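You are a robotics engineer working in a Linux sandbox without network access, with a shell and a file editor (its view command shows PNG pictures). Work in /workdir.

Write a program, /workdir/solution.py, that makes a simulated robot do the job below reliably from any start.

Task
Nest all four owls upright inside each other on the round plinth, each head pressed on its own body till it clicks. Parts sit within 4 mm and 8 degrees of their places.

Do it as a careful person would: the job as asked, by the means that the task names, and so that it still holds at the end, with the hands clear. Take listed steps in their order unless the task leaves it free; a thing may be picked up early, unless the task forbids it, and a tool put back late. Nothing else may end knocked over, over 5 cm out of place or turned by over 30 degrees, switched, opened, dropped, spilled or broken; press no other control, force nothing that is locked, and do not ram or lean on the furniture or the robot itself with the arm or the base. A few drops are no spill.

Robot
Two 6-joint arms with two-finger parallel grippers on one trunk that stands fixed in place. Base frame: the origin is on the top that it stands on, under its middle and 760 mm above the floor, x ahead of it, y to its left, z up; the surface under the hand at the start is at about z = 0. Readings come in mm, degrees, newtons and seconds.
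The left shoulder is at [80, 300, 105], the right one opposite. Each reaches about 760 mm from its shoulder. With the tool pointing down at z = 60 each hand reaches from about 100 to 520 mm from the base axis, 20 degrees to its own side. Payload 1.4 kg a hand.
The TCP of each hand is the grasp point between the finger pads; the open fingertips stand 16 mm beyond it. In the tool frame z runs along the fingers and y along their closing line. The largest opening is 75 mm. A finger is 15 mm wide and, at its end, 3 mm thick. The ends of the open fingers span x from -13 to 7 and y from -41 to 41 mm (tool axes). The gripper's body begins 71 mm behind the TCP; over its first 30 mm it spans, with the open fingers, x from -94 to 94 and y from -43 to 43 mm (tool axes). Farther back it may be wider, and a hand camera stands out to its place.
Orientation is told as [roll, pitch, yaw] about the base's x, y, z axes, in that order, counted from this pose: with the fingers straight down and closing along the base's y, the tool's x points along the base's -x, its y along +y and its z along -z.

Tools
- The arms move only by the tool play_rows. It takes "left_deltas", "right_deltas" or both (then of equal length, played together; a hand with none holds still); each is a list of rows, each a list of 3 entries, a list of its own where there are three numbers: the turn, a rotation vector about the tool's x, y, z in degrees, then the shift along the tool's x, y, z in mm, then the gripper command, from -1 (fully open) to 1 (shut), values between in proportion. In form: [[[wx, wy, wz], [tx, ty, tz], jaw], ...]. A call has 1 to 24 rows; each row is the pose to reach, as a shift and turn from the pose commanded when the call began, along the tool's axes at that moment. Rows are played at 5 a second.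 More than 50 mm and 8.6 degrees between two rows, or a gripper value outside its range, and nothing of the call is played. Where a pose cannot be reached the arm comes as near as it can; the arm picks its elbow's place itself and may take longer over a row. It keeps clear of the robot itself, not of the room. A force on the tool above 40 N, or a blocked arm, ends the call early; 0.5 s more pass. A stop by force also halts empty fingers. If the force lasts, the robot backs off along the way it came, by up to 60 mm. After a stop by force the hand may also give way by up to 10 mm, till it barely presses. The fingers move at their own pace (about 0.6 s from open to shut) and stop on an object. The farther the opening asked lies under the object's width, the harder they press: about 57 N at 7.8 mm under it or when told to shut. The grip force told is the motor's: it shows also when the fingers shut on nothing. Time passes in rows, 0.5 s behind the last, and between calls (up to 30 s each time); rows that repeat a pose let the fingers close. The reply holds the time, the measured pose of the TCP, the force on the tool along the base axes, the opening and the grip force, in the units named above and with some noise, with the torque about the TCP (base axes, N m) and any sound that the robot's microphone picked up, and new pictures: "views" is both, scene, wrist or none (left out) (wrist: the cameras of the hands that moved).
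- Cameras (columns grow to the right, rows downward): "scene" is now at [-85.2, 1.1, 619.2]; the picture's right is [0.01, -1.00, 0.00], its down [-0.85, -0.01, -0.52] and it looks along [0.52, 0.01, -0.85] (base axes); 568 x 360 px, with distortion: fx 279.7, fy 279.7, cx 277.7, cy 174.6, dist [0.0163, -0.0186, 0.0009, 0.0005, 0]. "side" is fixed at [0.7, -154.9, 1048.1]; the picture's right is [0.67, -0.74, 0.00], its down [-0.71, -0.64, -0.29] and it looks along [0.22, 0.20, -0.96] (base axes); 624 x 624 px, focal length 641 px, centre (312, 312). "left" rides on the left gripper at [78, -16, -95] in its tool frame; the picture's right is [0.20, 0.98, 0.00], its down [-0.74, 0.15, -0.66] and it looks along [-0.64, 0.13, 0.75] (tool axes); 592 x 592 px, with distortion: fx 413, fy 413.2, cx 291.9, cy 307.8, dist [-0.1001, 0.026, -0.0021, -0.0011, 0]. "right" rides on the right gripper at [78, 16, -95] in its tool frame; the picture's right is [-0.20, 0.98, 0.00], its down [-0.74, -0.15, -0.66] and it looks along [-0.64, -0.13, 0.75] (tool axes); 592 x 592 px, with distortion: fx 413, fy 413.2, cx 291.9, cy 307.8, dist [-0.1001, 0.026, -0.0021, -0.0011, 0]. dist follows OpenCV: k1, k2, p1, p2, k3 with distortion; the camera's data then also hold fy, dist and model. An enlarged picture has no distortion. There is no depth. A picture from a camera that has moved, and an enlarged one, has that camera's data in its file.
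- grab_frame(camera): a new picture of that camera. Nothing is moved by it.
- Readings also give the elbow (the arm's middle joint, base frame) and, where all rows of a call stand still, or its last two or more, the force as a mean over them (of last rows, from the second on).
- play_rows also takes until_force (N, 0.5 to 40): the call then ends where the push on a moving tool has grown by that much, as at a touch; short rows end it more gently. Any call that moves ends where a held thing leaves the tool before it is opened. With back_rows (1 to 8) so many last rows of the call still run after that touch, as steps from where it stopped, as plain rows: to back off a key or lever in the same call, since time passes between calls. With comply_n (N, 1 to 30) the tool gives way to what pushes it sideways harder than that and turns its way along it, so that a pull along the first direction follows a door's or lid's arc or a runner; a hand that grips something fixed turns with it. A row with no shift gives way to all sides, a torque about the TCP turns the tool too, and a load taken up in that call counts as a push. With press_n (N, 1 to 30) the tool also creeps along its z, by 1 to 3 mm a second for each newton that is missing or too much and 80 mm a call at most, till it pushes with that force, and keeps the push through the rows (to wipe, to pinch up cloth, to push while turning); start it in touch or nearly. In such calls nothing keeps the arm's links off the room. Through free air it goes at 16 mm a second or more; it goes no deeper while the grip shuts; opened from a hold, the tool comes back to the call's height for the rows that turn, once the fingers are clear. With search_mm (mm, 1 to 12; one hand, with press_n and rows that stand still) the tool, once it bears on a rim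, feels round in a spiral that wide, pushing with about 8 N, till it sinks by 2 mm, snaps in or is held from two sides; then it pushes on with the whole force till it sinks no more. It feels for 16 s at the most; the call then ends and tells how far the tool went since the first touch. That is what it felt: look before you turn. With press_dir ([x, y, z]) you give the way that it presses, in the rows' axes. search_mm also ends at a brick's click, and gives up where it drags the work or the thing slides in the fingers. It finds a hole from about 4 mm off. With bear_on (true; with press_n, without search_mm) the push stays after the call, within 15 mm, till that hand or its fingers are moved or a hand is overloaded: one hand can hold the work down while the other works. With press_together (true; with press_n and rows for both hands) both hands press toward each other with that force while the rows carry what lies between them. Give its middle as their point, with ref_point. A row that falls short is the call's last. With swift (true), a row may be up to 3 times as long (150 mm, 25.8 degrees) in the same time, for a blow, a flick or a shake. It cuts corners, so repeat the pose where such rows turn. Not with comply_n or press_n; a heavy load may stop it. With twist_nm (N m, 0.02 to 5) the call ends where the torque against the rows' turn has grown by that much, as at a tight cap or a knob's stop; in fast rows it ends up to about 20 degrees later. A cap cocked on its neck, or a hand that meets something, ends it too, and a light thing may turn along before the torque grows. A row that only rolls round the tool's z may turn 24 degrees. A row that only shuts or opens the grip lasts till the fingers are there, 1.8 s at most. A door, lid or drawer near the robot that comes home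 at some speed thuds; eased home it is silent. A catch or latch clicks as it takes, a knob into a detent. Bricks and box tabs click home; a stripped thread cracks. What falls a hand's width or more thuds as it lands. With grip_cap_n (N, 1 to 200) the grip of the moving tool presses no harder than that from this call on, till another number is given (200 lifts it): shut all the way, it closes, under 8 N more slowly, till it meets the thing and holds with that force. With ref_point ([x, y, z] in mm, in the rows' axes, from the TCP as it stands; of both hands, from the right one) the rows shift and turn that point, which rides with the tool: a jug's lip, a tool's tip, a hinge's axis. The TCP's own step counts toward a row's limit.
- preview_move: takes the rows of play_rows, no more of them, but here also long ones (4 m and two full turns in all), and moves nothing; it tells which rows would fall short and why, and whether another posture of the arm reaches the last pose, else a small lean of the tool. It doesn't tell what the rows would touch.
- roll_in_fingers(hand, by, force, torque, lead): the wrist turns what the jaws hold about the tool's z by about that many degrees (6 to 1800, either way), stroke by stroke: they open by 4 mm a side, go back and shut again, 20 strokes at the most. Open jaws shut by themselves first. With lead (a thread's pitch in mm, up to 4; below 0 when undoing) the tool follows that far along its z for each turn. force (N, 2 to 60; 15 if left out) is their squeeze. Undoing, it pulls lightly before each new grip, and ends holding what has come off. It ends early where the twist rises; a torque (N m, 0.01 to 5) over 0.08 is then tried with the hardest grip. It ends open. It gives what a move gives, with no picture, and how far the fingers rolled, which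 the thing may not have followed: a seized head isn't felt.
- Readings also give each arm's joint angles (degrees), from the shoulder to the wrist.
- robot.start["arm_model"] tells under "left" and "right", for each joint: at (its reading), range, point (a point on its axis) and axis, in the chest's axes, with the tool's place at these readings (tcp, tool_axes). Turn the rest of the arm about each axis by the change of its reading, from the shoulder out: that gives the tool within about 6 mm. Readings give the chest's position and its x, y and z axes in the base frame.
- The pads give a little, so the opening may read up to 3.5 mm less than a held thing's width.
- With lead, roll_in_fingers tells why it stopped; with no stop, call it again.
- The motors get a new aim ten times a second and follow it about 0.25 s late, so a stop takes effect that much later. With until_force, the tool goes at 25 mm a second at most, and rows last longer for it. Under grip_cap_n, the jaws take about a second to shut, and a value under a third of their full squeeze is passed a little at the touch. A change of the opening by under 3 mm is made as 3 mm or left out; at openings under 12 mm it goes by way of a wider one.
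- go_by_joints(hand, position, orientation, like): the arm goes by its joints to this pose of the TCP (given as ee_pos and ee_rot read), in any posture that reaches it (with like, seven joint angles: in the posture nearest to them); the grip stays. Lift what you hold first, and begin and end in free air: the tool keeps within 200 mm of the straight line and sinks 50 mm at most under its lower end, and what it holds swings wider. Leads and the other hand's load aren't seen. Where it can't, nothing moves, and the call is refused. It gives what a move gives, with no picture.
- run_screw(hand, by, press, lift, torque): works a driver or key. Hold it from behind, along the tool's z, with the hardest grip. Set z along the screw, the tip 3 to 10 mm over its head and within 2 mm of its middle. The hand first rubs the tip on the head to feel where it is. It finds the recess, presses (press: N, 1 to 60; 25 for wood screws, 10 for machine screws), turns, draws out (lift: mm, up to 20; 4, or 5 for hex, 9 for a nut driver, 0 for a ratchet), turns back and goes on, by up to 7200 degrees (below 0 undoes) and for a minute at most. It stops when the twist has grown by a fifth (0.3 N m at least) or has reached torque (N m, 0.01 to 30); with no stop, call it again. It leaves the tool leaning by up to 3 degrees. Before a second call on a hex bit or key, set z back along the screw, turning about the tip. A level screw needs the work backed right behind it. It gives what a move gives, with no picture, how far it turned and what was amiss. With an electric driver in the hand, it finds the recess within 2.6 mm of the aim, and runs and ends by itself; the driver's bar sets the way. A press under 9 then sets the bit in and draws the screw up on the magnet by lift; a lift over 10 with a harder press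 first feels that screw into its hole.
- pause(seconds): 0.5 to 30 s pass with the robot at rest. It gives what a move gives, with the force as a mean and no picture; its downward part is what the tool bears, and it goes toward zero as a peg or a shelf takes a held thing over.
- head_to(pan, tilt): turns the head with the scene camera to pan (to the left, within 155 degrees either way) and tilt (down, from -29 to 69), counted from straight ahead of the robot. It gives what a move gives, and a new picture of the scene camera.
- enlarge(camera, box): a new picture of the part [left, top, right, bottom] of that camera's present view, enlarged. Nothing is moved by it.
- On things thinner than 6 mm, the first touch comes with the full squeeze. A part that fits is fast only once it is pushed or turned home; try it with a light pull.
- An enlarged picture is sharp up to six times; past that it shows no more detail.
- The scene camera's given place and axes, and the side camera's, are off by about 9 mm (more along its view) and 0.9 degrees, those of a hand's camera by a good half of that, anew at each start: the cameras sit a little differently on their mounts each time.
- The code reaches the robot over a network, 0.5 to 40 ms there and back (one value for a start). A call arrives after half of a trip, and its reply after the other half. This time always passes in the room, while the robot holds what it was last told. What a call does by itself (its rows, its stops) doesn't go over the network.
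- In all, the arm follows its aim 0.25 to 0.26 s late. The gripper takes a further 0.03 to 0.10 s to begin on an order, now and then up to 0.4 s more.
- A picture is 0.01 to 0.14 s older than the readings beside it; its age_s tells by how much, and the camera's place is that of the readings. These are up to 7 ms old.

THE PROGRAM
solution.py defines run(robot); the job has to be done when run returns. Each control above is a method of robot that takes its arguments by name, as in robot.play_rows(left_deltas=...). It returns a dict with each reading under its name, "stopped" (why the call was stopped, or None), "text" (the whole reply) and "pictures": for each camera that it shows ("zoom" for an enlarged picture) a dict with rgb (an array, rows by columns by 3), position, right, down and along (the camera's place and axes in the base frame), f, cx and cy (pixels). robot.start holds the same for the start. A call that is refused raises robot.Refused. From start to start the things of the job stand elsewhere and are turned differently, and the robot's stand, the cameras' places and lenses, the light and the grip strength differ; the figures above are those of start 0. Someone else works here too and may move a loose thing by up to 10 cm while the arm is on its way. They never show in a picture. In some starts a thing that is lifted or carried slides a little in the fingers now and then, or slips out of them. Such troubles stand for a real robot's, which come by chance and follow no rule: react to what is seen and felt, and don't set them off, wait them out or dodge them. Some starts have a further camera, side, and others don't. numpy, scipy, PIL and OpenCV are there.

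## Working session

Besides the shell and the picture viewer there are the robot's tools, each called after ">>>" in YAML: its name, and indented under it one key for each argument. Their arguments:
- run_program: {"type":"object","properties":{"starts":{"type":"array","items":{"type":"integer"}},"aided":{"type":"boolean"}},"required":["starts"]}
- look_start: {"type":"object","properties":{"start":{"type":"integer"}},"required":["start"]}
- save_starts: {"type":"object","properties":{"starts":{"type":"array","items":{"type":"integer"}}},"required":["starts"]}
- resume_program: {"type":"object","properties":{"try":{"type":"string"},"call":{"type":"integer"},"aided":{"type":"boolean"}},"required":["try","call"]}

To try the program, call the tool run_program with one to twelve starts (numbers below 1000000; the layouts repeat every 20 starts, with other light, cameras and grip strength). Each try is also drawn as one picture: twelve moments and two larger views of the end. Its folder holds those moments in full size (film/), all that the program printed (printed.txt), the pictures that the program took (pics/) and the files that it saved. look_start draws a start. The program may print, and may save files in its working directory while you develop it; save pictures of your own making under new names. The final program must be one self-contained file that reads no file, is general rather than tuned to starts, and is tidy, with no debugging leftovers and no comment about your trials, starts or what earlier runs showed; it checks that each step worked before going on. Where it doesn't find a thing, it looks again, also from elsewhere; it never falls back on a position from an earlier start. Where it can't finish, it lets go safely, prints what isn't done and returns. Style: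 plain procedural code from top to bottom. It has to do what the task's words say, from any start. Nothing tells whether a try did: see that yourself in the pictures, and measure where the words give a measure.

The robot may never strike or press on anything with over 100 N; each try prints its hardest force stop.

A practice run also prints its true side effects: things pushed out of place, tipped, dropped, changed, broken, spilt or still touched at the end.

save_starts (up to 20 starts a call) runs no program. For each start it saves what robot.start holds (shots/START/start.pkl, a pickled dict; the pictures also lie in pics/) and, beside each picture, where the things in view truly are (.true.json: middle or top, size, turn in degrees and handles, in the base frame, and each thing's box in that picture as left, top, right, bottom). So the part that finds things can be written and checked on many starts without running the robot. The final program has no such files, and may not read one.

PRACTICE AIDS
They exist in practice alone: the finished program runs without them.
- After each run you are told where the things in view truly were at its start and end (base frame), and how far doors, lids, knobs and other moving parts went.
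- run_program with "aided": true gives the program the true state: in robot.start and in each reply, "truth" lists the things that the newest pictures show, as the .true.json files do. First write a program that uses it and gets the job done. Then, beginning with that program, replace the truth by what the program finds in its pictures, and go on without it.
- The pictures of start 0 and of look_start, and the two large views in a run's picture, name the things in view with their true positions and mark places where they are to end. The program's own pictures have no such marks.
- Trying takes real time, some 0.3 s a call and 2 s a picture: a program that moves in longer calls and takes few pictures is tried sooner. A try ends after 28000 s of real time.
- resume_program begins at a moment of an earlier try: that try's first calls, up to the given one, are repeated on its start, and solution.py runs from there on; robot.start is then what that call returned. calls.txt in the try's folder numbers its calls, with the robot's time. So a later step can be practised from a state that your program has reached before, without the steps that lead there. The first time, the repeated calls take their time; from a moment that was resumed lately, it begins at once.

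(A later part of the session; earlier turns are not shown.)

>>> run_program:
  starts: [0,8,9,16]
  aided: true

```text
start 0: the program ran to its end; ended at 346 s after 492 calls; force stops 0; side effects: none; picture: runs/021_start0/film.png
truly, at the start (base frame, mm): large owl body middle [348.0, -235.0, 32.0], turned -105.0 degrees; medium owl body middle [228.0, -101.0, 28.0], turned 88.0 degrees; small owl body middle [326.0, -101.0, 24.0], turned 38.0 degrees; baby owl middle [280.0, -195.0, 30.0], turned 149.0 degrees; large owl head middle [257.0, 287.0, 34.0], turned -105.0 degrees; medium owl head middle [282.0, 110.0, 26.0], turned -64.0 degrees; small owl head middle [202.0, 154.0, 25.0], turned -10.0 degrees; milk jug middle [445.0, 405.0, 50.0], turned -170.0 degrees; owl body board middle [300.0, -185.0, 4.0], turned -90.0 degrees; teapot lid middle [599.0, 283.0, 129.0], turned 110.0 degrees; leaflet middle [585.0, -210.0, 133.0], turned -90.0 degrees; teapot middle [600.0, 280.0, 59.0], turned 110.0 degrees; owl head board middle [223.0, 213.0, 4.0], turned -83.0 degrees; poetry book middle [350.0, -510.0, 33.0], turned 85.0 degrees; travel book middle [350.0, -510.0, 12.0], turned 98.0 degrees; sugar bowl lid middle [530.0, 80.0, 76.0], turned 90.0 degrees
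truly, at the end (base frame, mm): large owl body middle [299.0, 10.0, 37.0], turned -78.0 degrees; medium owl body middle [300.0, 11.0, 37.0], turned 84.0 degrees; small owl body middle [300.0, 11.0, 37.0], turned 47.0 degrees; baby owl middle [300.0, 10.0, 47.0], turned 175.0 degrees; large owl head middle [299.0, 10.0, 84.0], turned -150.0 degrees; medium owl head middle [300.0, 11.0, 75.0], turned -64.0 degrees; small owl head middle [300.0, 11.0, 66.0], turned -13.0 degrees; kettle lid middle [534.0, 546.0, 215.0], turned to -0.0 degrees (shut 0.0, open 82.0); water jug middle [290.0, 620.0, 105.0], turned 110.0 degrees; milk jug middle [445.0, 405.0, 50.0], turned -170.0 degrees; poetry book middle [350.0, -510.0, 33.0], turned 85.0 degrees; travel book middle [350.0, -510.0, 12.0], turned 98.0 degrees; kettle middle [507.0, 553.0, 114.0], turned 165.0 degrees; owl head board middle [223.0, 213.0, 4.0], turned -83.0 degrees; teapot lid middle [599.0, 283.0, 129.0], turned 110.0 degrees; owl body board middle [300.0, -185.0, 4.0], turned -90.0 degrees
truly, parts that move: kettle lid turns from 0 (shut) to 82 (open) degrees: -0 at the start, -0 to -0 on the way, -0 at the end
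All four owls are nested, and each head has clicked.

start 8: the program ran to its end; ended at 404 s after 592 calls; force stops 0; side effects: none; picture: runs/021_start8/film.png
truly, at the start (base frame, mm): large owl body middle [333.0, -385.0, 30.0], turned -33.0 degrees; medium owl body middle [155.0, -230.0, 26.0], turned -68.0 degrees; small owl body middle [278.0, -257.0, 24.0], turned 41.0 degrees; baby owl middle [207.0, -377.0, 30.0], turned -42.0 degrees; large owl head middle [211.0, 192.0, 35.0], turned -113.0 degrees; medium owl head middle [187.0, 37.0, 30.0], turned -90.0 degrees; small owl head middle [167.0, 118.0, 25.0], turned 82.0 degrees; milk jug middle [395.0, 305.0, 50.0], turned -170.0 degrees; leaflet middle [530.0, -318.0, 133.0], turned -90.0 degrees; kettle middle [457.0, 453.0, 114.0], turned 165.0 degrees; owl body board middle [250.0, -285.0, 4.0], turned -90.0 degrees; teapot lid middle [549.0, 183.0, 129.0], turned 110.0 degrees; kettle lid middle [484.0, 446.0, 215.0], turned to -0.0 degrees (shut 0.0, open 82.0); kettle base middle [487.0, 445.0, 12.0], turned 165.0 degrees; teapot middle [550.0, 180.0, 59.0], turned 110.0 degrees; water jug middle [240.0, 520.0, 105.0], turned 110.0 degrees
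truly, at the end (base frame, mm): large owl body middle [250.0, -91.0, 37.0], turned 25.0 degrees; medium owl body middle [250.0, -91.0, 37.0], turned -27.0 degrees; small owl body middle [249.0, -91.0, 37.0], turned 72.0 degrees; baby owl middle [250.0, -91.0, 47.0], turned 62.0 degrees; large owl head middle [250.0, -91.0, 84.0], turned -159.0 degrees; medium owl head middle [250.0, -91.0, 75.0], turned -90.0 degrees; small owl head middle [249.0, -91.0, 66.0], turned 68.0 degrees; kettle lid middle [484.0, 446.0, 215.0], turned to -0.0 degrees (shut 0.0, open 82.0); water jug middle [240.0, 520.0, 105.0], turned 110.0 degrees; kettle middle [457.0, 453.0, 114.0], turned 165.0 degrees; owl body board middle [250.0, -285.0, 4.0], turned -90.0 degrees; poetry book middle [300.0, -610.0, 33.0], turned 85.0 degrees; milk jug middle [395.0, 305.0, 50.0], turned -170.0 degrees; leaflet middle [530.0, -318.0, 133.0], turned -90.0 degrees; travel book middle [300.0, -610.0, 12.0], turned 98.0 degrees; kettle switch middle [459.0, 553.0, 38.0], turned to 0.0 degrees (shut 0.0, open 14.0)
truly, parts that move: kettle lid turns from 0 (shut) to 82 (open) degrees: -0 at the start, -0 to -0 on the way, -0 at the end; kettle switch turns from 0 (shut) to 14 (open) degrees: 0 at the start, 0 to 0 on the way, 0 at the end
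All four owls are nested, and each head has clicked.

start 9: the program ran to its end; ended at 490 s after 647 calls; force stops 0; side effects: none; picture: runs/021_start9/film.png
truly, at the start (base frame, mm): large owl body middle [318.0, -315.0, 32.0], turned 88.0 degrees; medium owl body middle [301.0, -150.0, 28.0], turned -14.0 degrees; small owl body middle [330.0, -234.0, 24.0], turned 92.0 degrees; baby owl middle [410.0, -222.0, 12.0], turned -94.0 degrees; large owl head middle [261.0, 286.0, 32.0], turned -80.0 degrees; medium owl head middle [245.0, 44.0, 27.0], turned 89.0 degrees; small owl head middle [214.0, 192.0, 25.0], turned -58.0 degrees; milk jug middle [445.0, 355.0, 50.0], turned -170.0 degrees; owl body board middle [300.0, -235.0, 4.0], turned -90.0 degrees; leaflet middle [582.0, -283.0, 133.0], turned -89.0 degrees; teapot lid middle [599.0, 233.0, 129.0], turned 110.0 degrees; teapot middle [600.0, 230.0, 59.0], turned 110.0 degrees; kettle middle [507.0, 503.0, 114.0], turned 165.0 degrees; owl head board middle [230.0, 166.0, 4.0], turned -95.0 degrees; kettle lid middle [534.0, 496.0, 215.0], turned to -0.0 degrees (shut 0.0, open 82.0); kettle base middle [537.0, 495.0, 12.0], turned 165.0 degrees
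truly, at the end (base frame, mm): large owl body middle [301.0, -39.0, 37.0], turned 132.0 degrees; medium owl body middle [300.0, -39.0, 37.0], turned -1.0 degrees; small owl body middle [301.0, -39.0, 37.0], turned 124.0 degrees; baby owl middle [300.0, -40.0, 47.0], turned 69.0 degrees; large owl head middle [301.0, -39.0, 84.0], turned -156.0 degrees; medium owl head middle [300.0, -39.0, 75.0], turned 89.0 degrees; small owl head middle [301.0, -39.0, 66.0], turned -104.0 degrees; water jug middle [290.0, 570.0, 105.0], turned 110.0 degrees; kettle lid middle [534.0, 496.0, 215.0], turned to -0.0 degrees (shut 0.0, open 82.0); milk jug middle [445.0, 355.0, 50.0], turned -170.0 degrees; poetry book middle [350.0, -560.0, 33.0], turned 85.0 degrees; kettle middle [507.0, 503.0, 114.0], turned 165.0 degrees; travel book middle [350.0, -560.0, 12.0], turned 98.0 degrees; owl body board middle [300.0, -235.0, 4.0], turned -90.0 degrees; kettle switch middle [509.0, 603.0, 38.0], turned to 0.0 degrees (shut 0.0, open 14.0); owl head board middle [230.0, 166.0, 4.0], turned -94.0 degrees
truly, parts that move: kettle lid turns from 0 (shut) to 82 (open) degrees: -0 at the start, -0 to -0 on the way, -0 at the end; kettle switch turns from 0 (shut) to 14 (open) degrees: 0 at the start, 0 to 0 on the way, 0 at the end
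baby: the right arm stopped: stopped in row 2 (right hand): the held thing left the tool; the commanded pose is now the measured one
All four owls are nested, and each head has clicked.

start 16: the program ran to its end; ended at 386 s after 522 calls; force stops 0; side effects: none; picture: runs/021_start16/film.png
truly, at the start (base frame, mm): large owl body middle [257.0, -140.0, 32.0], turned -77.0 degrees; medium owl body middle [274.0, 33.0, 28.0], turned -46.0 degrees; small owl body middle [408.0, -88.0, 18.0], turned -81.0 degrees; baby owl middle [261.0, -41.0, 30.0], turned 175.0 degrees; large owl head middle [212.0, 440.0, 35.0], turned -86.0 degrees; medium owl head middle [223.0, 287.0, 30.0], turned -86.0 degrees; small owl head middle [218.0, 359.0, 25.0], turned -86.0 degrees; poetry book middle [350.0, -360.0, 33.0], turned 85.0 degrees; travel book middle [350.0, -360.0, 12.0], turned 98.0 degrees; sugar bowl lid middle [530.0, 230.0, 76.0], turned 90.0 degrees; sugar bowl middle [530.0, 230.0, 33.0], turned 90.0 degrees; owl plinth middle [300.0, 160.0, 9.0], turned -90.0 degrees; owl head board middle [217.0, 365.0, 4.0], turned -86.0 degrees; teapot lid middle [599.0, 433.0, 129.0], turned 110.0 degrees; teapot middle [600.0, 430.0, 59.0], turned 110.0 degrees; milk jug middle [445.0, 555.0, 50.0], turned -170.0 degrees
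truly, at the end (base frame, mm): large owl body middle [301.0, 161.0, 37.0], turned -64.0 degrees; medium owl body middle [301.0, 160.0, 37.0], turned -30.0 degrees; small owl body middle [301.0, 160.0, 37.0], turned 51.0 degrees; baby owl middle [301.0, 159.0, 47.0], turned -156.0 degrees; large owl head middle [301.0, 161.0, 84.0], turned -175.0 degrees; medium owl head middle [301.0, 160.0, 75.0], turned -147.0 degrees; small owl head middle [301.0, 160.0, 66.0], turned -179.0 degrees; poetry book middle [350.0, -360.0, 33.0], turned 85.0 degrees; travel book middle [350.0, -360.0, 12.0], turned 98.0 degrees; owl head board middle [217.0, 365.0, 4.0], turned -86.0 degrees; milk jug middle [445.0, 555.0, 50.0], turned -170.0 degrees; kettle lid middle [534.0, 696.0, 215.0], turned to -0.0 degrees (shut 0.0, open 82.0); teapot lid middle [599.0, 433.0, 129.0], turned 110.0 degrees; napkin middle [329.0, -640.0, 2.0], its own corners [[437.0, -734.0, 1.0], [437.0, -728.0, 2.0], [430.0, -730.0, 3.0], [427.0, -733.0, 4.0]], 26% lying open; water jug middle [290.0, 770.0, 105.0], turned 110.0 degrees; sugar bowl lid middle [530.0, 230.0, 76.0], turned 90.0 degrees
truly, parts that move: kettle lid turns from 0 (shut) to 82 (open) degrees: -0 at the start, -0 to -0 on the way, -0 at the end
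All four owls are nested, and each head has clicked.
```

>>> run_program:
  starts: [4,6,7,11,12,13]
  aided: true

```text
start 4: the program crashed; ended at 54 s after 70 calls; force stops 0; side effects: none; picture: runs/022_start4/film.png
truly, at the start (base frame, mm): large owl body middle [204.0, -392.0, 29.0], turned -12.0 degrees; medium owl body middle [209.0, -221.0, 28.0], turned 89.0 degrees; small owl body middle [304.0, -274.0, 24.0], turned 104.0 degrees; baby owl middle [203.0, -291.0, 30.0], turned -93.0 degrees; large owl head middle [142.0, 207.0, 32.0], turned 9.0 degrees; medium owl head middle [213.0, 37.0, 30.0], turned 116.0 degrees; small owl head middle [187.0, 109.0, 25.0], turned -90.0 degrees; milk jug middle [395.0, 305.0, 50.0], turned -170.0 degrees; leaflet middle [527.0, -295.0, 133.0], turned -93.0 degrees; kettle middle [457.0, 453.0, 114.0], turned 165.0 degrees; owl body board middle [262.0, -282.0, 4.0], turned -90.0 degrees; teapot lid middle [549.0, 183.0, 129.0], turned 110.0 degrees; kettle lid middle [484.0, 446.0, 215.0], turned to -0.0 degrees (shut 0.0, open 82.0); kettle base middle [487.0, 445.0, 12.0], turned 165.0 degrees; teapot middle [550.0, 180.0, 59.0], turned 110.0 degrees; water jug middle [240.0, 520.0, 105.0], turned 110.0 degrees
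truly, at the end (base frame, mm): large owl body middle [251.0, -89.0, 37.0], turned 111.0 degrees; medium owl body middle [209.0, -221.0, 28.0], turned 89.0 degrees; small owl body middle [304.0, -274.0, 24.0], turned 104.0 degrees; baby owl middle [203.0, -291.0, 30.0], turned -93.0 degrees; large owl head middle [142.0, 207.0, 32.0], turned 9.0 degrees; medium owl head middle [213.0, 37.0, 30.0], turned 116.0 degrees; small owl head middle [187.0, 109.0, 25.0], turned -90.0 degrees; owl body board middle [262.0, -282.0, 4.0], turned -90.0 degrees; owl plinth middle [250.0, -90.0, 9.0], turned -90.0 degrees; kettle lid middle [484.0, 446.0, 215.0], turned to -0.0 degrees (shut 0.0, open 82.0); water jug middle [240.0, 520.0, 105.0], turned 110.0 degrees; leaflet middle [527.0, -295.0, 133.0], turned -93.0 degrees; kettle middle [457.0, 453.0, 114.0], turned 165.0 degrees; sugar bowl lid middle [480.0, -20.0, 76.0], turned 90.0 degrees; sugar bowl middle [480.0, -20.0, 33.0], turned 90.0 degrees; milk jug middle [395.0, 305.0, 50.0], turned -170.0 degrees
truly, parts that move: kettle lid turns from 0 (shut) to 82 (open) degrees: -0 at the start, -0 to -0 on the way, -0 at the end; kettle switch turns from 0 (shut) to 14 (open) degrees: 0 at the start, 0 to 0 on the way, 0 at the end
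Traceback (most recent call last):
  File "solution.py", line 1729, in run
    try: real_run(Logged(robot))
         ~~~~~~~~^^^^^^^^^^^^^^^
  File "solution.py", line 1670, in run
    if not nest_part(cell, part):
           ~~~~~~~~~^^^^^^^^^^^^
  File "solution.py", line 1642, in nest_part
    grip, thing, put = take(cell, thing), None, False
                       ~~~~^^^^^^^^^^^^^
  File "solution.py", line 1283, in take
    grip, thing = approach(cell, thing)
                  ~~~~~~~~^^^^^^^^^^^^^
  File "solution.py", line 1268, in approach
    seen = find_again(cell, hand, thing)
  File "solution.py", line 1230, in find_again
    seen = likeliest(view, search(view, thing, 35, 30))
  File "solution.py", line 758, in likeliest
    return max([thing] + [fit(view, posed(thing.part, thing.centre, axis), (5, 3, 3, 2, 2, 1.2, 1.2, 1))
                          ~~~^^^^^^^^^^^^^^^^^^^^^^^^^^^^^^^^^^^^^^^^^^^^^^^^^^^^^^^^^^^^^^^^^^^^^^^^^^^
  File "solution.py", line 359, in fit
    misses, clear = seek_edges(view, thing.part.colour, points, normals, kinds, reach, scale)
                    ~~~~~~~~~~^^^^^^^^^^^^^^^^^^^^^^^^^^^^^^^^^^^^^^^^^^^^^^^^^^^^^^^^^^^^^^^
  File "solution.py", line 312, in seek_edges
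    colours = sum(sample(view.rgb, grid + shift * sideways) for shift in (-3, -1.5, 0, 1.5, 3)) / 5
              ~~~^^^^^^^^^^^^^^^^^^^^^^^^^^^^^^^^^^^^^^^^^^^^^^^^^^^^^^^^^^^^^^^^^^^^^^^^^^^^^^
  File "solution.py", line 312, in <genexpr>
    colours = sum(sample(view.rgb, grid + shift * sideways) for shift in (-3, -1.5, 0, 1.5, 3)) / 5
                  ~~~~~~^^^^^^^^^^^^^^^^^^^^^^^^^^^^^^^^^^^
  File "solution.py", line 217, in sample
    return cv2.remap(image, pixels[..., 0], pixels[..., 1], cv2.INTER_LINEAR, borderMode=cv2.BORDER_REPLICATE)
           ~~~~~~~~~^^^^^^^^^^^^^^^^^^^^^^^^^^^^^^^^^^^^^^^^^^^^^^^^^^^^^^^^^^^^^^^^^^^^^^^^^^^^^^^^^^^^^^^^^^
cv2.error: OpenCV(4.12.0) /io/opencv/modules/imgproc/src/imgwarp.cpp:1703: error: (-215:Assertion failed) !_map1.empty() in function 'remap'

start 6: the program crashed; ended at 58 s after 71 calls; force stops 0; side effects: none; picture: runs/022_start6/film.png
truly, at the start (base frame, mm): large owl body middle [380.0, -316.0, 32.0], turned 24.0 degrees; medium owl body middle [246.0, -203.0, 28.0], turned 146.0 degrees; small owl body middle [308.0, -126.0, 19.0], turned -17.0 degrees; baby owl middle [264.0, -319.0, 30.0], turned -134.0 degrees; large owl head middle [276.0, 255.0, 33.0], turned 159.0 degrees; medium owl head middle [250.0, 49.0, 28.0], turned -148.0 degrees; small owl head middle [231.0, 159.0, 25.0], turned -91.0 degrees; milk jug middle [445.0, 355.0, 50.0], turned -170.0 degrees; owl body board middle [309.0, -236.0, 4.0], turned -92.0 degrees; leaflet middle [585.0, -265.0, 133.0], turned -88.0 degrees; teapot lid middle [599.0, 233.0, 129.0], turned 110.0 degrees; teapot middle [600.0, 230.0, 59.0], turned 110.0 degrees; kettle middle [507.0, 503.0, 114.0], turned 165.0 degrees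; owl head board middle [231.0, 165.0, 4.0], turned -91.0 degrees; kettle lid middle [534.0, 496.0, 215.0], turned to -0.0 degrees (shut 0.0, open 82.0); kettle base middle [537.0, 495.0, 12.0], turned 165.0 degrees
truly, at the end (base frame, mm): large owl body middle [301.0, -40.0, 37.0], turned 69.0 degrees; medium owl body middle [246.0, -203.0, 28.0], turned 146.0 degrees; small owl body middle [308.0, -126.0, 19.0], turned -17.0 degrees; baby owl middle [264.0, -319.0, 30.0], turned -134.0 degrees; large owl head middle [276.0, 255.0, 33.0], turned 159.0 degrees; medium owl head middle [250.0, 49.0, 28.0], turned -148.0 degrees; small owl head middle [231.0, 159.0, 25.0], turned -91.0 degrees; owl body board middle [309.0, -236.0, 4.0], turned -92.0 degrees; owl plinth middle [300.0, -40.0, 9.0], turned -90.0 degrees; water jug middle [290.0, 570.0, 105.0], turned 110.0 degrees; kettle lid middle [534.0, 496.0, 215.0], turned to -0.0 degrees (shut 0.0, open 82.0); leaflet middle [585.0, -265.0, 133.0], turned -88.0 degrees; milk jug middle [445.0, 355.0, 50.0], turned -170.0 degrees; kettle middle [507.0, 503.0, 114.0], turned 165.0 degrees; sugar bowl lid middle [530.0, 30.0, 76.0], turned 90.0 degrees; sugar bowl middle [530.0, 30.0, 33.0], turned 90.0 degrees
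truly, parts that move: kettle lid turns from 0 (shut) to 82 (open) degrees: -0 at the start, -0 to -0 on the way, -0 at the end; kettle switch turns from 0 (shut) to 14 (open) degrees: 0 at the start, 0 to 0 on the way, 0 at the end
Traceback (most recent call last):
  File "solution.py", line 1729, in run
    try: real_run(Logged(robot))
         ~~~~~~~~^^^^^^^^^^^^^^^
  File "solution.py", line 1670, in run
    if not nest_part(cell, part):
           ~~~~~~~~~^^^^^^^^^^^^
  File "solution.py", line 1642, in nest_part
    grip, thing, put = take(cell, thing), None, False
                       ~~~~^^^^^^^^^^^^^
  File "solution.py", line 1283, in take
    grip, thing = approach(cell, thing)
                  ~~~~~~~~^^^^^^^^^^^^^
  File "solution.py", line 1268, in approach
    seen = find_again(cell, hand, thing)
  File "solution.py", line 1230, in find_again
    seen = likeliest(view, search(view, thing, 35, 30))
  File "solution.py", line 758, in likeliest
    return max([thing] + [fit(view, posed(thing.part, thing.centre, axis), (5, 3, 3, 2, 2, 1.2, 1.2, 1))
                          ~~~^^^^^^^^^^^^^^^^^^^^^^^^^^^^^^^^^^^^^^^^^^^^^^^^^^^^^^^^^^^^^^^^^^^^^^^^^^^
  File "solution.py", line 359, in fit
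    misses, clear = seek_edges(view, thing.part.colour, points, normals, kinds, reach, scale)
                    ~~~~~~~~~~^^^^^^^^^^^^^^^^^^^^^^^^^^^^^^^^^^^^^^^^^^^^^^^^^^^^^^^^^^^^^^^
  File "solution.py", line 312, in seek_edges
    colours = sum(sample(view.rgb, grid + shift * sideways) for shift in (-3, -1.5, 0, 1.5, 3)) / 5
              ~~~^^^^^^^^^^^^^^^^^^^^^^^^^^^^^^^^^^^^^^^^^^^^^^^^^^^^^^^^^^^^^^^^^^^^^^^^^^^^^^
  File "solution.py", line 312, in <genexpr>
    colours = sum(sample(view.rgb, grid + shift * sideways) for shift in (-3, -1.5, 0, 1.5, 3)) / 5
                  ~~~~~~^^^^^^^^^^^^^^^^^^^^^^^^^^^^^^^^^^^
  File "solution.py", line 217, in sample
    return cv2.remap(image, pixels[..., 0], pixels[..., 1], cv2.INTER_LINEAR, borderMode=cv2.BORDER_REPLICATE)
           ~~~~~~~~~^^^^^^^^^^^^^^^^^^^^^^^^^^^^^^^^^^^^^^^^^^^^^^^^^^^^^^^^^^^^^^^^^^^^^^^^^^^^^^^^^^^^^^^^^^
cv2.error: OpenCV(4.12.0) /io/opencv/modules/imgproc/src/imgwarp.cpp:1703: error: (-215:Assertion failed) !_map1.empty() in function 'remap'

start 7: the program ran to its end; ended at 444 s after 598 calls; force stops 0; side effects: none; picture: runs/022_start7/film.png
truly, at the start (base frame, mm): large owl body middle [343.0, -313.0, 32.0], turned 154.0 degrees; medium owl body middle [272.0, -171.0, 28.0], turned -23.0 degrees; small owl body middle [367.0, -126.0, 20.0], turned -143.0 degrees; baby owl middle [235.0, -316.0, 30.0], turned 6.0 degrees; large owl head middle [206.0, 232.0, 35.0], turned -170.0 degrees; medium owl head middle [190.0, 78.0, 27.0], turned -41.0 degrees; small owl head middle [261.0, 153.0, 25.0], turned -56.0 degrees; milk jug middle [445.0, 355.0, 50.0], turned -170.0 degrees; owl body board middle [300.0, -235.0, 4.0], turned -90.0 degrees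; teapot lid middle [599.0, 233.0, 129.0], turned 110.0 degrees; leaflet middle [618.0, -263.0, 133.0], turned -99.0 degrees; teapot middle [600.0, 230.0, 59.0], turned 110.0 degrees; owl head board middle [237.0, 165.0, 4.0], turned -90.0 degrees; kettle middle [507.0, 503.0, 114.0], turned 165.0 degrees; kettle base middle [537.0, 495.0, 12.0], turned 165.0 degrees; water jug middle [290.0, 570.0, 105.0], turned 110.0 degrees
truly, at the end (base frame, mm): large owl body middle [300.0, -41.0, 37.0], turned -159.0 degrees; medium owl body middle [300.0, -41.0, 37.0], turned -23.0 degrees; small owl body middle [300.0, -41.0, 37.0], turned -157.0 degrees; baby owl middle [299.0, -42.0, 47.0], turned 84.0 degrees; large owl head middle [300.0, -41.0, 84.0], turned 133.0 degrees; medium owl head middle [300.0, -41.0, 75.0], turned 22.0 degrees; small owl head middle [300.0, -41.0, 66.0], turned -100.0 degrees; water jug middle [290.0, 570.0, 105.0], turned 110.0 degrees; kettle lid middle [534.0, 496.0, 215.0], turned to -0.0 degrees (shut 0.0, open 82.0); poetry book middle [350.0, -560.0, 33.0], turned 85.0 degrees; milk jug middle [445.0, 355.0, 50.0], turned -170.0 degrees; travel book middle [350.0, -560.0, 12.0], turned 98.0 degrees; kettle middle [507.0, 503.0, 114.0], turned 165.0 degrees; owl body board middle [300.0, -235.0, 4.0], turned -90.0 degrees; owl head board middle [237.0, 165.0, 4.0], turned -90.0 degrees; kettle switch middle [509.0, 603.0, 38.0], turned to 0.0 degrees (shut 0.0, open 14.0)
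truly, parts that move: kettle lid turns from 0 (shut) to 82 (open) degrees: -0 at the start, -0 to -0 on the way, -0 at the end; kettle switch turns from 0 (shut) to 14 (open) degrees: 0 at the start, 0 to 0 on the way, 0 at the end
medium body: the large body is not where it was
medium body: the medium body is not where it was
All four owls are nested, and each head has clicked.

start 11: the program crashed; ended at 387 s after 348 calls; force stops 0; side effects: none; picture: runs/022_start11/film.png
truly, at the start (base frame, mm): large owl body middle [271.0, -248.0, 32.0], turned 159.0 degrees; medium owl body middle [211.0, -128.0, 24.0], turned 173.0 degrees; small owl body middle [340.0, -140.0, 24.0], turned -90.0 degrees; baby owl middle [278.0, -159.0, 30.0], turned -103.0 degrees; large owl head middle [258.0, 300.0, 35.0], turned -173.0 degrees; medium owl head middle [264.0, 101.0, 27.0], turned 31.0 degrees; small owl head middle [188.0, 232.0, 22.0], turned -31.0 degrees; milk jug middle [445.0, 405.0, 50.0], turned -170.0 degrees; owl body board middle [300.0, -185.0, 4.0], turned -90.0 degrees; teapot lid middle [599.0, 283.0, 129.0], turned 110.0 degrees; owl head board middle [237.0, 215.0, 4.0], turned -90.0 degrees; teapot middle [600.0, 280.0, 59.0], turned 110.0 degrees; leaflet middle [602.0, -199.0, 133.0], turned -92.0 degrees; poetry book middle [350.0, -510.0, 33.0], turned 85.0 degrees; travel book middle [350.0, -510.0, 12.0], turned 98.0 degrees; sugar bowl lid middle [530.0, 80.0, 76.0], turned 90.0 degrees
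truly, at the end (base frame, mm): large owl body middle [301.0, 10.0, 37.0], turned -156.0 degrees; medium owl body middle [211.0, -128.0, 24.0], turned 173.0 degrees; small owl body middle [340.0, -140.0, 24.0], turned -90.0 degrees; baby owl middle [278.0, -159.0, 30.0], turned -103.0 degrees; large owl head middle [258.0, 300.0, 35.0], turned -173.0 degrees; medium owl head middle [264.0, 101.0, 27.0], turned 31.0 degrees; small owl head middle [188.0, 232.0, 22.0], turned -31.0 degrees; kettle lid middle [534.0, 546.0, 215.0], turned to -0.0 degrees (shut 0.0, open 82.0); water jug middle [290.0, 620.0, 105.0], turned 110.0 degrees; poetry book middle [350.0, -510.0, 33.0], turned 85.0 degrees; milk jug middle [445.0, 405.0, 50.0], turned -170.0 degrees; travel book middle [350.0, -510.0, 12.0], turned 98.0 degrees; kettle middle [507.0, 553.0, 114.0], turned 165.0 degrees; owl head board middle [237.0, 215.0, 4.0], turned -90.0 degrees; owl body board middle [300.0, -185.0, 4.0], turned -90.0 degrees; teapot lid middle [599.0, 283.0, 129.0], turned 110.0 degrees
truly, parts that move: kettle lid turns from 0 (shut) to 82 (open) degrees: -0 at the start, -0 to -0 on the way, -0 at the end
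ot in its place
medium body: no grip reaches the medium body
medium body: it is not in its place
Traceback (most recent call last):
  File "solution.py", line 1729, in run
    try: real_run(Logged(robot))
         ~~~~~~~~^^^^^^^^^^^^^^^
  File "solution.py", line 1670, in run
    if not nest_part(cell, part):
           ~~~~~~~~~^^^^^^^^^^^^
  File "solution.py", line 1639, in nest_part
    thing = find_loose(cell, part, widely=misses > 0)
  File "solution.py", line 1587, in find_loose
    thing = survey(cell, part, name)
  File "solution.py", line 867, in survey
    thing = pick_out(cell, part, name, sorted(places, key=lambda point: np.linalg.norm(point - cell.plinth.centre))[:8])
  File "solution.py", line 808, in pick_out
    thing = identify(cell, view, part, point)
  File "solution.py", line 789, in identify
    seen = recognise(view, part, point, 25)
  File "solution.py", line 770, in recognise
    return likeliest(view, seen)
  File "solution.py", line 758, in likeliest
    return max([thing] + [fit(view, posed(thing.part, thing.centre, axis), (5, 3, 3, 2, 2, 1.2, 1.2, 1))
                          ~~~^^^^^^^^^^^^^^^^^^^^^^^^^^^^^^^^^^^^^^^^^^^^^^^^^^^^^^^^^^^^^^^^^^^^^^^^^^^
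  File "solution.py", line 359, in fit
    misses, clear = seek_edges(view, thing.part.colour, points, normals, kinds, reach, scale)
                    ~~~~~~~~~~^^^^^^^^^^^^^^^^^^^^^^^^^^^^^^^^^^^^^^^^^^^^^^^^^^^^^^^^^^^^^^^
  File "solution.py", line 312, in seek_edges
    colours = sum(sample(view.rgb, grid + shift * sideways) for shift in (-3, -1.5, 0, 1.5, 3)) / 5
              ~~~^^^^^^^^^^^^^^^^^^^^^^^^^^^^^^^^^^^^^^^^^^^^^^^^^^^^^^^^^^^^^^^^^^^^^^^^^^^^^^
  File "solution.py", line 312, in <genexpr>
    colours = sum(sample(view.rgb, grid + shift * sideways) for shift in (-3, -1.5, 0, 1.5, 3)) / 5
                  ~~~~~~^^^^^^^^^^^^^^^^^^^^^^^^^^^^^^^^^^^
  File "solution.py", line 217, in sample
    return cv2.remap(image, pixels[..., 0], pixels[..., 1], cv2.INTER_LINEAR, borderMode=cv2.BORDER_REPLICATE)
           ~~~~~~~~~^^^^^^^^^^^^^^^^^^^^^^^^^^^^^^^^^^^^^^^^^^^^^^^^^^^^^^^^^^^^^^^^^^^^^^^^^^^^^^^^^^^^^^^^^^
cv2.error: OpenCV(4.12.0) /io/opencv/modules/imgproc/src/imgwarp.cpp:1703: error: (-215:Assertion failed) !_map1.empty() in function 'remap'

start 12: the program ran to its end; ended at 444 s after 587 calls; force stops 0; side effects: none; picture: runs/022_start12/film.png
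truly, at the start (base frame, mm): large owl body middle [226.0, -429.0, 32.0], turned 106.0 degrees; medium owl body middle [189.0, -302.0, 28.0], turned -106.0 degrees; small owl body middle [279.0, -304.0, 24.0], turned 3.0 degrees; baby owl middle [208.0, -205.0, 12.0], turned 0.0 degrees; large owl head middle [218.0, 168.0, 32.0], turned -132.0 degrees; medium owl head middle [192.0, -46.0, 30.0], turned 21.0 degrees; small owl head middle [153.0, 49.0, 25.0], turned 116.0 degrees; milk jug middle [395.0, 255.0, 50.0], turned -170.0 degrees; leaflet middle [578.0, -351.0, 133.0], turned -94.0 degrees; owl body board middle [257.0, -336.0, 4.0], turned -83.0 degrees; teapot lid middle [549.0, 133.0, 129.0], turned 110.0 degrees; kettle middle [457.0, 403.0, 114.0], turned 165.0 degrees; teapot middle [550.0, 130.0, 59.0], turned 110.0 degrees; kettle lid middle [484.0, 396.0, 215.0], turned to -0.0 degrees (shut 0.0, open 82.0); kettle base middle [487.0, 395.0, 12.0], turned 165.0 degrees; owl plinth middle [250.0, -140.0, 9.0], turned -90.0 degrees
truly, at the end (base frame, mm): large owl body middle [250.0, -141.0, 37.0], turned -163.0 degrees; medium owl body middle [249.0, -141.0, 37.0], turned -40.0 degrees; small owl body middle [250.0, -141.0, 37.0], turned 45.0 degrees; baby owl middle [249.0, -140.0, 47.0], turned -129.0 degrees; large owl head middle [250.0, -141.0, 84.0], turned 168.0 degrees; medium owl head middle [249.0, -141.0, 75.0], turned -9.0 degrees; small owl head middle [250.0, -141.0, 66.0], turned 131.0 degrees; kettle lid middle [484.0, 396.0, 215.0], turned to -0.0 degrees (shut 0.0, open 82.0); water jug middle [240.0, 470.0, 105.0], turned 110.0 degrees; kettle middle [457.0, 403.0, 114.0], turned 165.0 degrees; owl body board middle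 [257.0, -336.0, 4.0], turned -83.0 degrees; kettle switch middle [459.0, 503.0, 38.0], turned to 0.0 degrees (shut 0.0, open 14.0); milk jug middle [395.0, 255.0, 50.0], turned -170.0 degrees; poetry book middle [300.0, -660.0, 33.0], turned 85.0 degrees; leaflet middle [578.0, -351.0, 133.0], turned -94.0 degrees; travel book middle [300.0, -660.0, 12.0], turned 98.0 degrees
truly, parts that move: kettle lid turns from 0 (shut) to 82 (open) degrees: -0 at the start, -0 to -0 on the way, -0 at the end; kettle switch turns from 0 (shut) to 14 (open) degrees: 0 at the start, 0 to 0 on the way, 0 at the end
All four owls are nested, and each head has clicked.

start 13: the program ran to its end; ended at 359 s after 466 calls; force stops 0; side effects: none; picture: runs/022_start13/film.png
truly, at the start (base frame, mm): large owl body middle [378.0, -225.0, 32.0], turned 128.0 degrees; medium owl body middle [332.0, -322.0, 28.0], turned 137.0 degrees; small owl body middle [257.0, -318.0, 24.0], turned -15.0 degrees; baby owl middle [254.0, -249.0, 30.0], turned -36.0 degrees; large owl head middle [215.0, 211.0, 35.0], turned -23.0 degrees; medium owl head middle [257.0, 57.0, 28.0], turned -139.0 degrees; small owl head middle [212.0, 135.0, 25.0], turned -135.0 degrees; milk jug middle [445.0, 355.0, 50.0], turned -170.0 degrees; owl body board middle [305.0, -230.0, 4.0], turned -86.0 degrees; leaflet middle [587.0, -258.0, 133.0], turned -90.0 degrees; teapot lid middle [599.0, 233.0, 129.0], turned 110.0 degrees; teapot middle [600.0, 230.0, 59.0], turned 110.0 degrees; owl head board middle [230.0, 169.0, 4.0], turned -89.0 degrees; kettle middle [507.0, 503.0, 114.0], turned 165.0 degrees; kettle base middle [537.0, 495.0, 12.0], turned 165.0 degrees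; poetry book middle [350.0, -560.0, 33.0], turned 85.0 degrees
truly, at the end (base frame, mm): large owl body middle [300.0, -41.0, 37.0], turned 157.0 degrees; medium owl body middle [300.0, -40.0, 37.0], turned -178.0 degrees; small owl body middle [299.0, -40.0, 37.0], turned 36.0 degrees; baby owl middle [298.0, -39.0, 47.0], turned 11.0 degrees; large owl head middle [300.0, -41.0, 84.0], turned -84.0 degrees; medium owl head middle [300.0, -40.0, 75.0], turned -156.0 degrees; small owl head middle [299.0, -40.0, 66.0], turned -132.0 degrees; water jug middle [290.0, 570.0, 105.0], turned 110.0 degrees; kettle lid middle [534.0, 496.0, 215.0], turned to -0.0 degrees (shut 0.0, open 82.0); poetry book middle [350.0, -560.0, 33.0], turned 85.0 degrees; milk jug middle [445.0, 355.0, 50.0], turned -170.0 degrees; kettle middle [507.0, 503.0, 114.0], turned 165.0 degrees; travel book middle [350.0, -560.0, 12.0], turned 98.0 degrees; owl body board middle [305.0, -230.0, 4.0], turned -86.0 degrees; owl head board middle [230.0, 169.0, 4.0], turned -89.0 degrees; kettle switch middle [509.0, 603.0, 38.0], turned to 0.0 degrees (shut 0.0, open 14.0)
truly, parts that move: kettle lid turns from 0 (shut) to 82 (open) degrees: -0 at the start, -0 to -0 on the way, -0 at the end; kettle switch turns from 0 (shut) to 14 (open) degrees: 0 at the start, 0 to 0 on the way, 0 at the end
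All four owls are nested, and each head has clicked.
```

View /workdir/runs/021_start9/film.png

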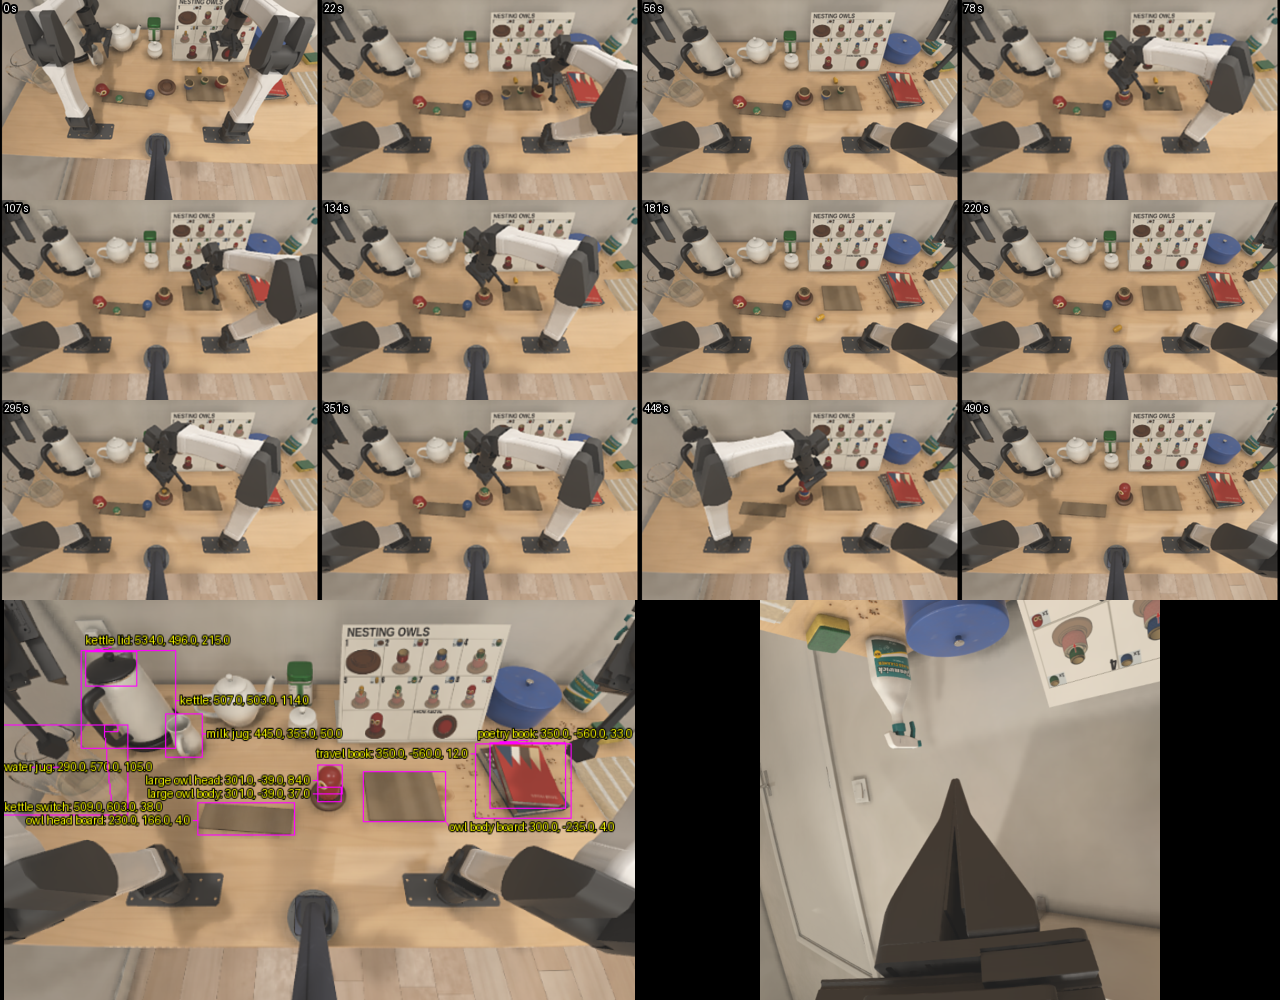

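```bash
cd /workdir/runs && cat 022_start11/printed.txt | head -30; cut -c1-230 022_start11/trace.txt | sed -n 28,90p
```

```text
medium body: it is not in its place
medium body: the medium body is not where it was
medium body: it is not in its place
medium body: the medium body is not where it was
medium body: it is not in its place
medium body: the medium body is not where it was
medium body: it is not in its place
medium body: the medium body is not where it was
medium body: it is not in its place
medium body: the medium body is not where it was
medium body: it is not in its place
medium body: no grip reaches the medium body
medium body: it is not in its place
Traceback (most recent call last):
  File "solution.py", line 1729, in run
    try: real_run(Logged(robot))
         ~~~~~~~~^^^^^^^^^^^^^^^
  File "solution.py", line 1670, in run
    if not nest_part(cell, part):
           ~~~~~~~~~^^^^^^^^^^^^
  File "solution.py", line 1639, in nest_part
    thing = find_loose(cell, part, widely=misses > 0)
  File "solution.py", line 1587, in find_loose
    thing = survey(cell, part, name)
  File "solution.py", line 867, in survey
    thing = pick_out(cell, part, name, sorted(places, key=lambda point: np.linalg.norm(point - cell.plinth.centre))[:8])
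82    spot far 0.97 paper 0 medium body [252.5 99.4 43.7] [0.01 0.21 -0.98] m 0.62
82    lead -0.42
90    inspect seated 0 foot 17.0 off [0.03 -0.31] tilt 0.0 m 0.13 0.94 base [298.4 9.4 38.5] [0.01 0.02]
90    loose seated 0 foot 17.0 off [0.03 -0.31] tilt 0.0 m 0.13 0.94 base [298.4 9.4 38.5] [0.01 0.02]
98    spot far 0.97 paper 0 medium body [249.2 99.0 41.7] [-0.01 0.19 -0.98] m 0.65
98    lead -0.34
102    spot far 1.01 paper 0 medium body [428.8 -516.4 24.6] [0.16 -0.67 0.72] m 0.47
102    lead 0.19
102   thing medium body [424.0 -511.0 30.0] tilt 44 m 0.47 true [211.0, -128.0, 24.0] 19
102   thing plinth [298.0 9.0 9.0] tilt 0 m 0.00 true [300.0, 10.0, 9.0] 0
104 grip right cost 24.7 + 1.1 lean 34 q [-41.0 47.0 60.0 73.0 66.0 8.0] [54.0 5.0 113.0 28.0 95.0 7.0]  [298.1 8.7 61.2] [0.00 0.00 1.00]
107    again medium body [437.4 -477.3 -10.8] [0.27 -0.96 -0.01] m 0.29
108    again wide medium body [414.1 -476.7 26.5] [-0.26 -0.96 -0.09] m 0.47
108 TROUBLE the medium body is not where it was
118    spot far 0.97 paper 0 medium body [248.5 98.7 43.9] [0.01 0.20 -0.98] m 0.64
118    lead -0.39
126    inspect seated 0 foot 17.0 off [-0.57 -0.29] tilt 0.0 m 0.12 0.94 base [298.4 9.6 38.6] [0.01 0.02]
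126    loose seated 0 foot 17.0 off [-0.57 -0.29] tilt 0.0 m 0.12 0.94 base [298.4 9.6 38.6] [0.01 0.02]
134    spot far 0.97 paper 0 medium body [249.0 99.2 42.1] [-0.01 0.20 -0.98] m 0.63
134    lead -0.37
138    spot far 1.01 paper 0 medium body [429.7 -517.1 23.6] [0.16 -0.67 0.72] m 0.46
138    lead 0.34
138   thing medium body [424.0 -511.0 30.0] tilt 44 m 0.46 true [211.0, -128.0, 24.0] 19
138   thing plinth [298.0 9.0 9.0] tilt 0 m 0.00 true [300.0, 10.0, 9.0] 0
140 grip right cost 24.7 + 1.1 lean 34 q [-41.0 47.0 60.0 73.0 66.0 8.0] [54.0 5.0 113.0 28.0 95.0 7.0]  [298.1 8.9 61.2] [0.00 0.00 1.00]
143    again medium body [421.6 -477.6 14.0] [-0.27 0.96 0.02] m 0.43
144    again wide medium body [416.3 -477.4 23.6] [-0.26 -0.96 -0.09] m 0.45
144 TROUBLE the medium body is not where it was
154    spot far 0.97 paper 0 medium body [248.6 99.0 43.5] [0.01 0.21 -0.98] m 0.64
154    lead -0.40
162    inspect seated 0 foot 17.0 off [0.1 -1.3] tilt 0.0 m 0.16 0.95 base [298.1 9.1 38.5] [0.01 0.03]
162    loose seated 0 foot 17.0 off [0.1 -1.3] tilt 0.0 m 0.16 0.95 base [298.1 9.1 38.5] [0.01 0.03]
170    spot far 0.97 paper 0 medium body [248.3 98.5 42.7] [0.00 0.19 -0.98] m 0.63
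170    lead -0.37
174    spot far 1.01 paper 0 medium body [428.3 -517.1 24.3] [0.16 -0.67 0.72] m 0.49
174    lead 0.21
174   thing medium body [423.0 -512.0 30.0] tilt 44 m 0.49 true [211.0, -128.0, 24.0] 19
174   thing plinth [298.0 8.0 9.0] tilt 0 m 0.00 true [300.0, 10.0, 9.0] 0
176 grip right cost 17.0 + 2.7 lean 44 q [-36.0 42.0 65.0 70.0 87.0 37.0] [55.0 -2.0 126.0 13.0 97.0 7.0]  [297.8 8.3 61.5] [-0.00 -0.00 1.00]
179    again medium body [413.5 -482.4 23.0] [-0.25 -0.93 0.28] m 0.37
180    again wide medium body [411.8 -481.0 23.7] [-0.25 -0.93 0.27] m 0.51
182 grip right cost 27.0 + 2.7 lean 44 q [-47.0 40.0 83.0 63.0 56.0 46.0] [55.0 2.0 123.0 11.0 87.0 -3.0]  [286.5 38.9 54.9] [0.00 0.00 1.00]
185    again medium body [412.9 -472.8 45.2] [-0.27 -0.96 0.03] m 0.37
186    again wide medium body [432.8 -479.8 6.5] [0.95 -0.03 0.32] m 0.38
186 TROUBLE the medium body is not where it was
196    spot far 0.97 paper 0 medium body [238.2 129.3 41.6] [-0.02 0.21 -0.98] m 0.62
196    lead -0.41
204    inspect seated 0 foot 17.0 off [-3.3 1.0] tilt 0.0 m 0.25 0.96 base [299.4 9.7 38.4] [0.01 0.02]
204    loose seated 0 foot 17.0 off [-3.3 1.0] tilt 0.0 m 0.25 0.96 base [299.4 9.7 38.4] [0.01 0.02]
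212    spot far 0.97 paper 0 medium body [250.3 99.4 41.5] [-0.01 0.19 -0.98] m 0.65
212    lead -0.33
216    spot far 1.01 paper 0 medium body [430.6 -517.0 23.5] [0.16 -0.67 0.72] m 0.48
216    lead 0.20
216   thing medium body [425.0 -511.0 30.0] tilt 44 m 0.48 true [211.0, -128.0, 24.0] 19
216   thing plinth [299.0 9.0 9.0] tilt 0 m 0.00 true [300.0, 10.0, 9.0] 0
218 grip right cost 18.2 + 2.7 lean 44 q [-35.0 42.0 65.0 70.0 87.0 38.0] [54.0 -2.0 125.0 13.0 97.0 7.0]  [299.1 9.1 61.5] [-0.00 -0.00 1.00]
221    again medium body [425.4 -486.1 -2.2] [0.98 -0.03 0.19] m 0.38
222    again wide medium body [412.7 -482.1 22.5] [-0.25 -0.93 0.28] m 0.48
222 TROUBLE the medium body is not where it was
232    spot far 0.97 paper 0 medium body [249.5 99.1 43.9] [0.01 0.21 -0.98] m 0.64
232    lead -0.40
240    inspect seated 0 foot 17.0 off [0.35 0.07] tilt 0.0 m 0.10 0.95 base [298.3 8.6 38.8] [0.01 0.02]
240    loose seated 0 foot 17.0 off [0.35 0.07] tilt 0.0 m 0.10 0.95 base [298.3 8.6 38.8] [0.01 0.02]
```

```bash
cd /workdir/runs && cut -c1-230 022_start7/trace.txt | sed -n 28,85p
```

```text
77    lead 0.41
77   thing medium body [269.0 -138.0 24.0] tilt 1 m 0.93 true [272.0, -171.0, 28.0] 0
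77   thing plinth [294.0 -2.0 9.0] tilt 0 m 0.00 true [300.0, -40.0, 9.0] 0
79 grip right cost -0.4 + 0.0 lean 18 q [38.0 -7.0 130.0 39.0 88.0 -7.0] [52.0 16.0 96.0 50.0 92.0 7.0]  [293.6 -2.5 60.2] [-0.00 -0.00 1.00]
82    again medium body [270.6 -143.5 34.7] [-0.07 -0.11 0.99] m 0.95
86    follow medium body [269.4 -150.0 38.6] [-0.07 -0.11 0.99] m 0.92
91    follow medium body [267.0 -154.8 40.1] [-0.08 -0.11 0.99] m 0.84
99 pinch miss [0.47 0.15 0.34]
102    follow medium body [266.5 -156.3 122.9] [-0.07 -0.10 0.99] m 0.90
102 held [3.5 -0.3 20.6] [-0.27 0.00 -0.96] open 45.70
108    nest foot 91.1 off [-13.6 -9.9] tilt 7.7 m 0.80 0.95 base [293.3 -7.7 47.6] [-0.05 -0.13]
110    nest foot 75.7 off [2.2 4.0] tilt 7.3 m 0.84 0.94 base [292.5 -9.3 54.6] [-0.04 -0.14]
113 steer to 64 by [-2.2 -4.1 -11.7] miss [-0.1 -0.0 1.7]
114    nest foot 64.6 off [-0.04 -0.42] tilt 4.8 m 0.89 0.94 base [292.1 -10.7 53.1] [-0.04 -0.14]
118 steer to 48.17 by [0.0 0.4 -16.4] miss [0.4 0.1 1.4]
119    nest foot 48.2 off [-0.27 -0.79] tilt 2.4 m 0.86 0.93 base [291.3 -12.2 51.5] [-0.04 -0.14]
120 steer to 40.17 by [0.3 0.8 -8.1] miss [0.27 0.18 0.68]
121    nest foot 40.6 off [0.22 -0.48] tilt 1.6 m 0.87 0.91 base [290.4 -13.0 50.2] [-0.04 -0.14]
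127    lost base large body [292.4 -4.3 37.4] [-0.07 0.02 1.00] m 0.47
127 TROUBLE the large body is not where it was
135    spot far 0.99 paper 0 medium body [177.3 114.8 33.6] [-0.49 -0.17 0.85] m 1.00
135    lead 0.30
135   thing medium body [179.0 115.0 30.0] tilt 31 m 1.00 true [301.0, -40.0, 37.0] 0
135   thing plinth [294.0 -4.0 9.0] tilt 0 m 0.00 true [300.0, -40.0, 9.0] 0
137 grip left cost 0.8 + 0.0 lean 18 q [83.0 -13.0 138.0 44.0 112.0 -32.0] [53.0 17.0 94.0 51.0 92.0 7.0]  [293.6 -4.2 60.2] [-0.00 0.00 1.00]
140    again medium body [163.9 83.8 52.4] [-0.99 0.09 -0.07] m 0.48
141    again wide medium body [174.9 61.0 27.8] [0.24 -0.09 -0.97] m 0.67
142 preview right hand would fall short: row 2, 3, 4, 5, 6, 7, 8 (row 2: the arm would meet the other arm; short by 110.0 
143 preview right hand would fall short: row 1, 2, 3, 4, 5, 6, 7, 8 (row 1: the arm would meet the other arm; short by 44.
145 preview right hand would fall short: row 1, 2, 3, 4, 5, 6, 7, 8 (row 1: joint 4 at its end (1 is at the shoulder); sho
146 grip right cost 1.4 + 30.8 lean -123 q [72.0 -3.0 145.0 -14.0 83.0 -23.0] [36.0 18.0 120.0 65.0 65.0 46.0] stopover [160.0 -100.0 23.5] [-0.97 0.26 -0.00]
152    again medium body [170.4 94.7 66.5] [-0.19 0.52 0.83] m 0.40
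153    again wide medium body [170.4 94.7 66.5] [-0.19 0.52 0.83] m 0.40
153 TROUBLE the medium body is not where it was
160    inspect seated 1 foot 17.0 off [0.22 -0.16] tilt 0.0 m 1.00 0.98 base [291.1 -7.2 41.0] [-0.06 -0.13]
160    play medium body [0.22 -0.16 -0.01] 1.00
160 ===== small body 134.20
168    spot far 0.98 paper 0 small body [352.3 -87.6 35.9] [-0.02 0.36 0.93] m 0.89
168    lead 0.51
168   thing small body [362.0 -90.0 24.0] tilt 21 m 0.89 true [367.0, -126.0, 20.0] 22
168   thing plinth [293.0 -4.0 9.0] tilt 0 m 0.00 true [300.0, -40.0, 9.0] 0
170 grip right cost 0.0 + 0.0 lean 18 q [42.0 28.0 89.0 59.0 101.0 -20.0] [52.0 16.0 96.0 50.0 92.0 7.0]  [292.7 -3.6 63.2] [-0.00 -0.00 1.00]
173    again small body [363.6 -98.7 17.7] [-0.05 0.25 0.97] m 0.90
177    follow small body [361.8 -104.8 20.7] [-0.05 0.25 0.97] m 0.94
182    follow small body [359.8 -108.7 21.0] [-0.05 0.26 0.97] m 0.85
184 pinch miss [0.1 -0.4 -1.0]
187    follow small body [353.3 -106.6 103.7] [-0.05 0.25 0.97] m 0.84
187 held [3.1 -0.0 17.5] [-0.27 -0.01 -0.96] open 34.60
193    nest foot 74.4 off [-12.5 -15.6] tilt 9.3 m 0.78 0.91 base [292.8 -10.4 48.2] [-0.06 -0.13]
195    nest foot 77.9 off [1.4 3.2] tilt 6.2 m 0.86 0.91 base [292.7 -9.9 53.7] [-0.04 -0.15]
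205 steer to 64 by [-1.1 -3.4 -13.9] miss [0.1 -0.8 1.5]
206    nest foot 64.5 off [1.5 -1.6] tilt 4.2 m 0.86 0.94 base [290.7 -10.1 52.3] [-0.04 -0.14]
209 steer to 64 by [-1.2 1.4 -0.5] miss [0.04 0.43 -0.71]
210    nest foot 64.4 off [-0.07 -0.41] tilt 4.0 m 0.88 0.94 base [290.9 -10.3 52.5] [-0.04 -0.14]
212 steer to 55.32 by [0.3 0.2 -9.1] miss [-0.22 0.13 0.66]
213    nest foot 55.5 off [0.11 -0.14] tilt 2.9 m 0.88 0.93 base [290.8 -11.7 51.5] [-0.04 -0.14]
214 steer to 47.32 by [0.1 -0.0 -8.2] miss [0.28 -0.23 0.76]
215    nest foot 47.4 off [0.25 0.05] tilt 1.7 m 0.85 0.90 base [290.2 -12.9 50.5] [-0.05 -0.14]
```

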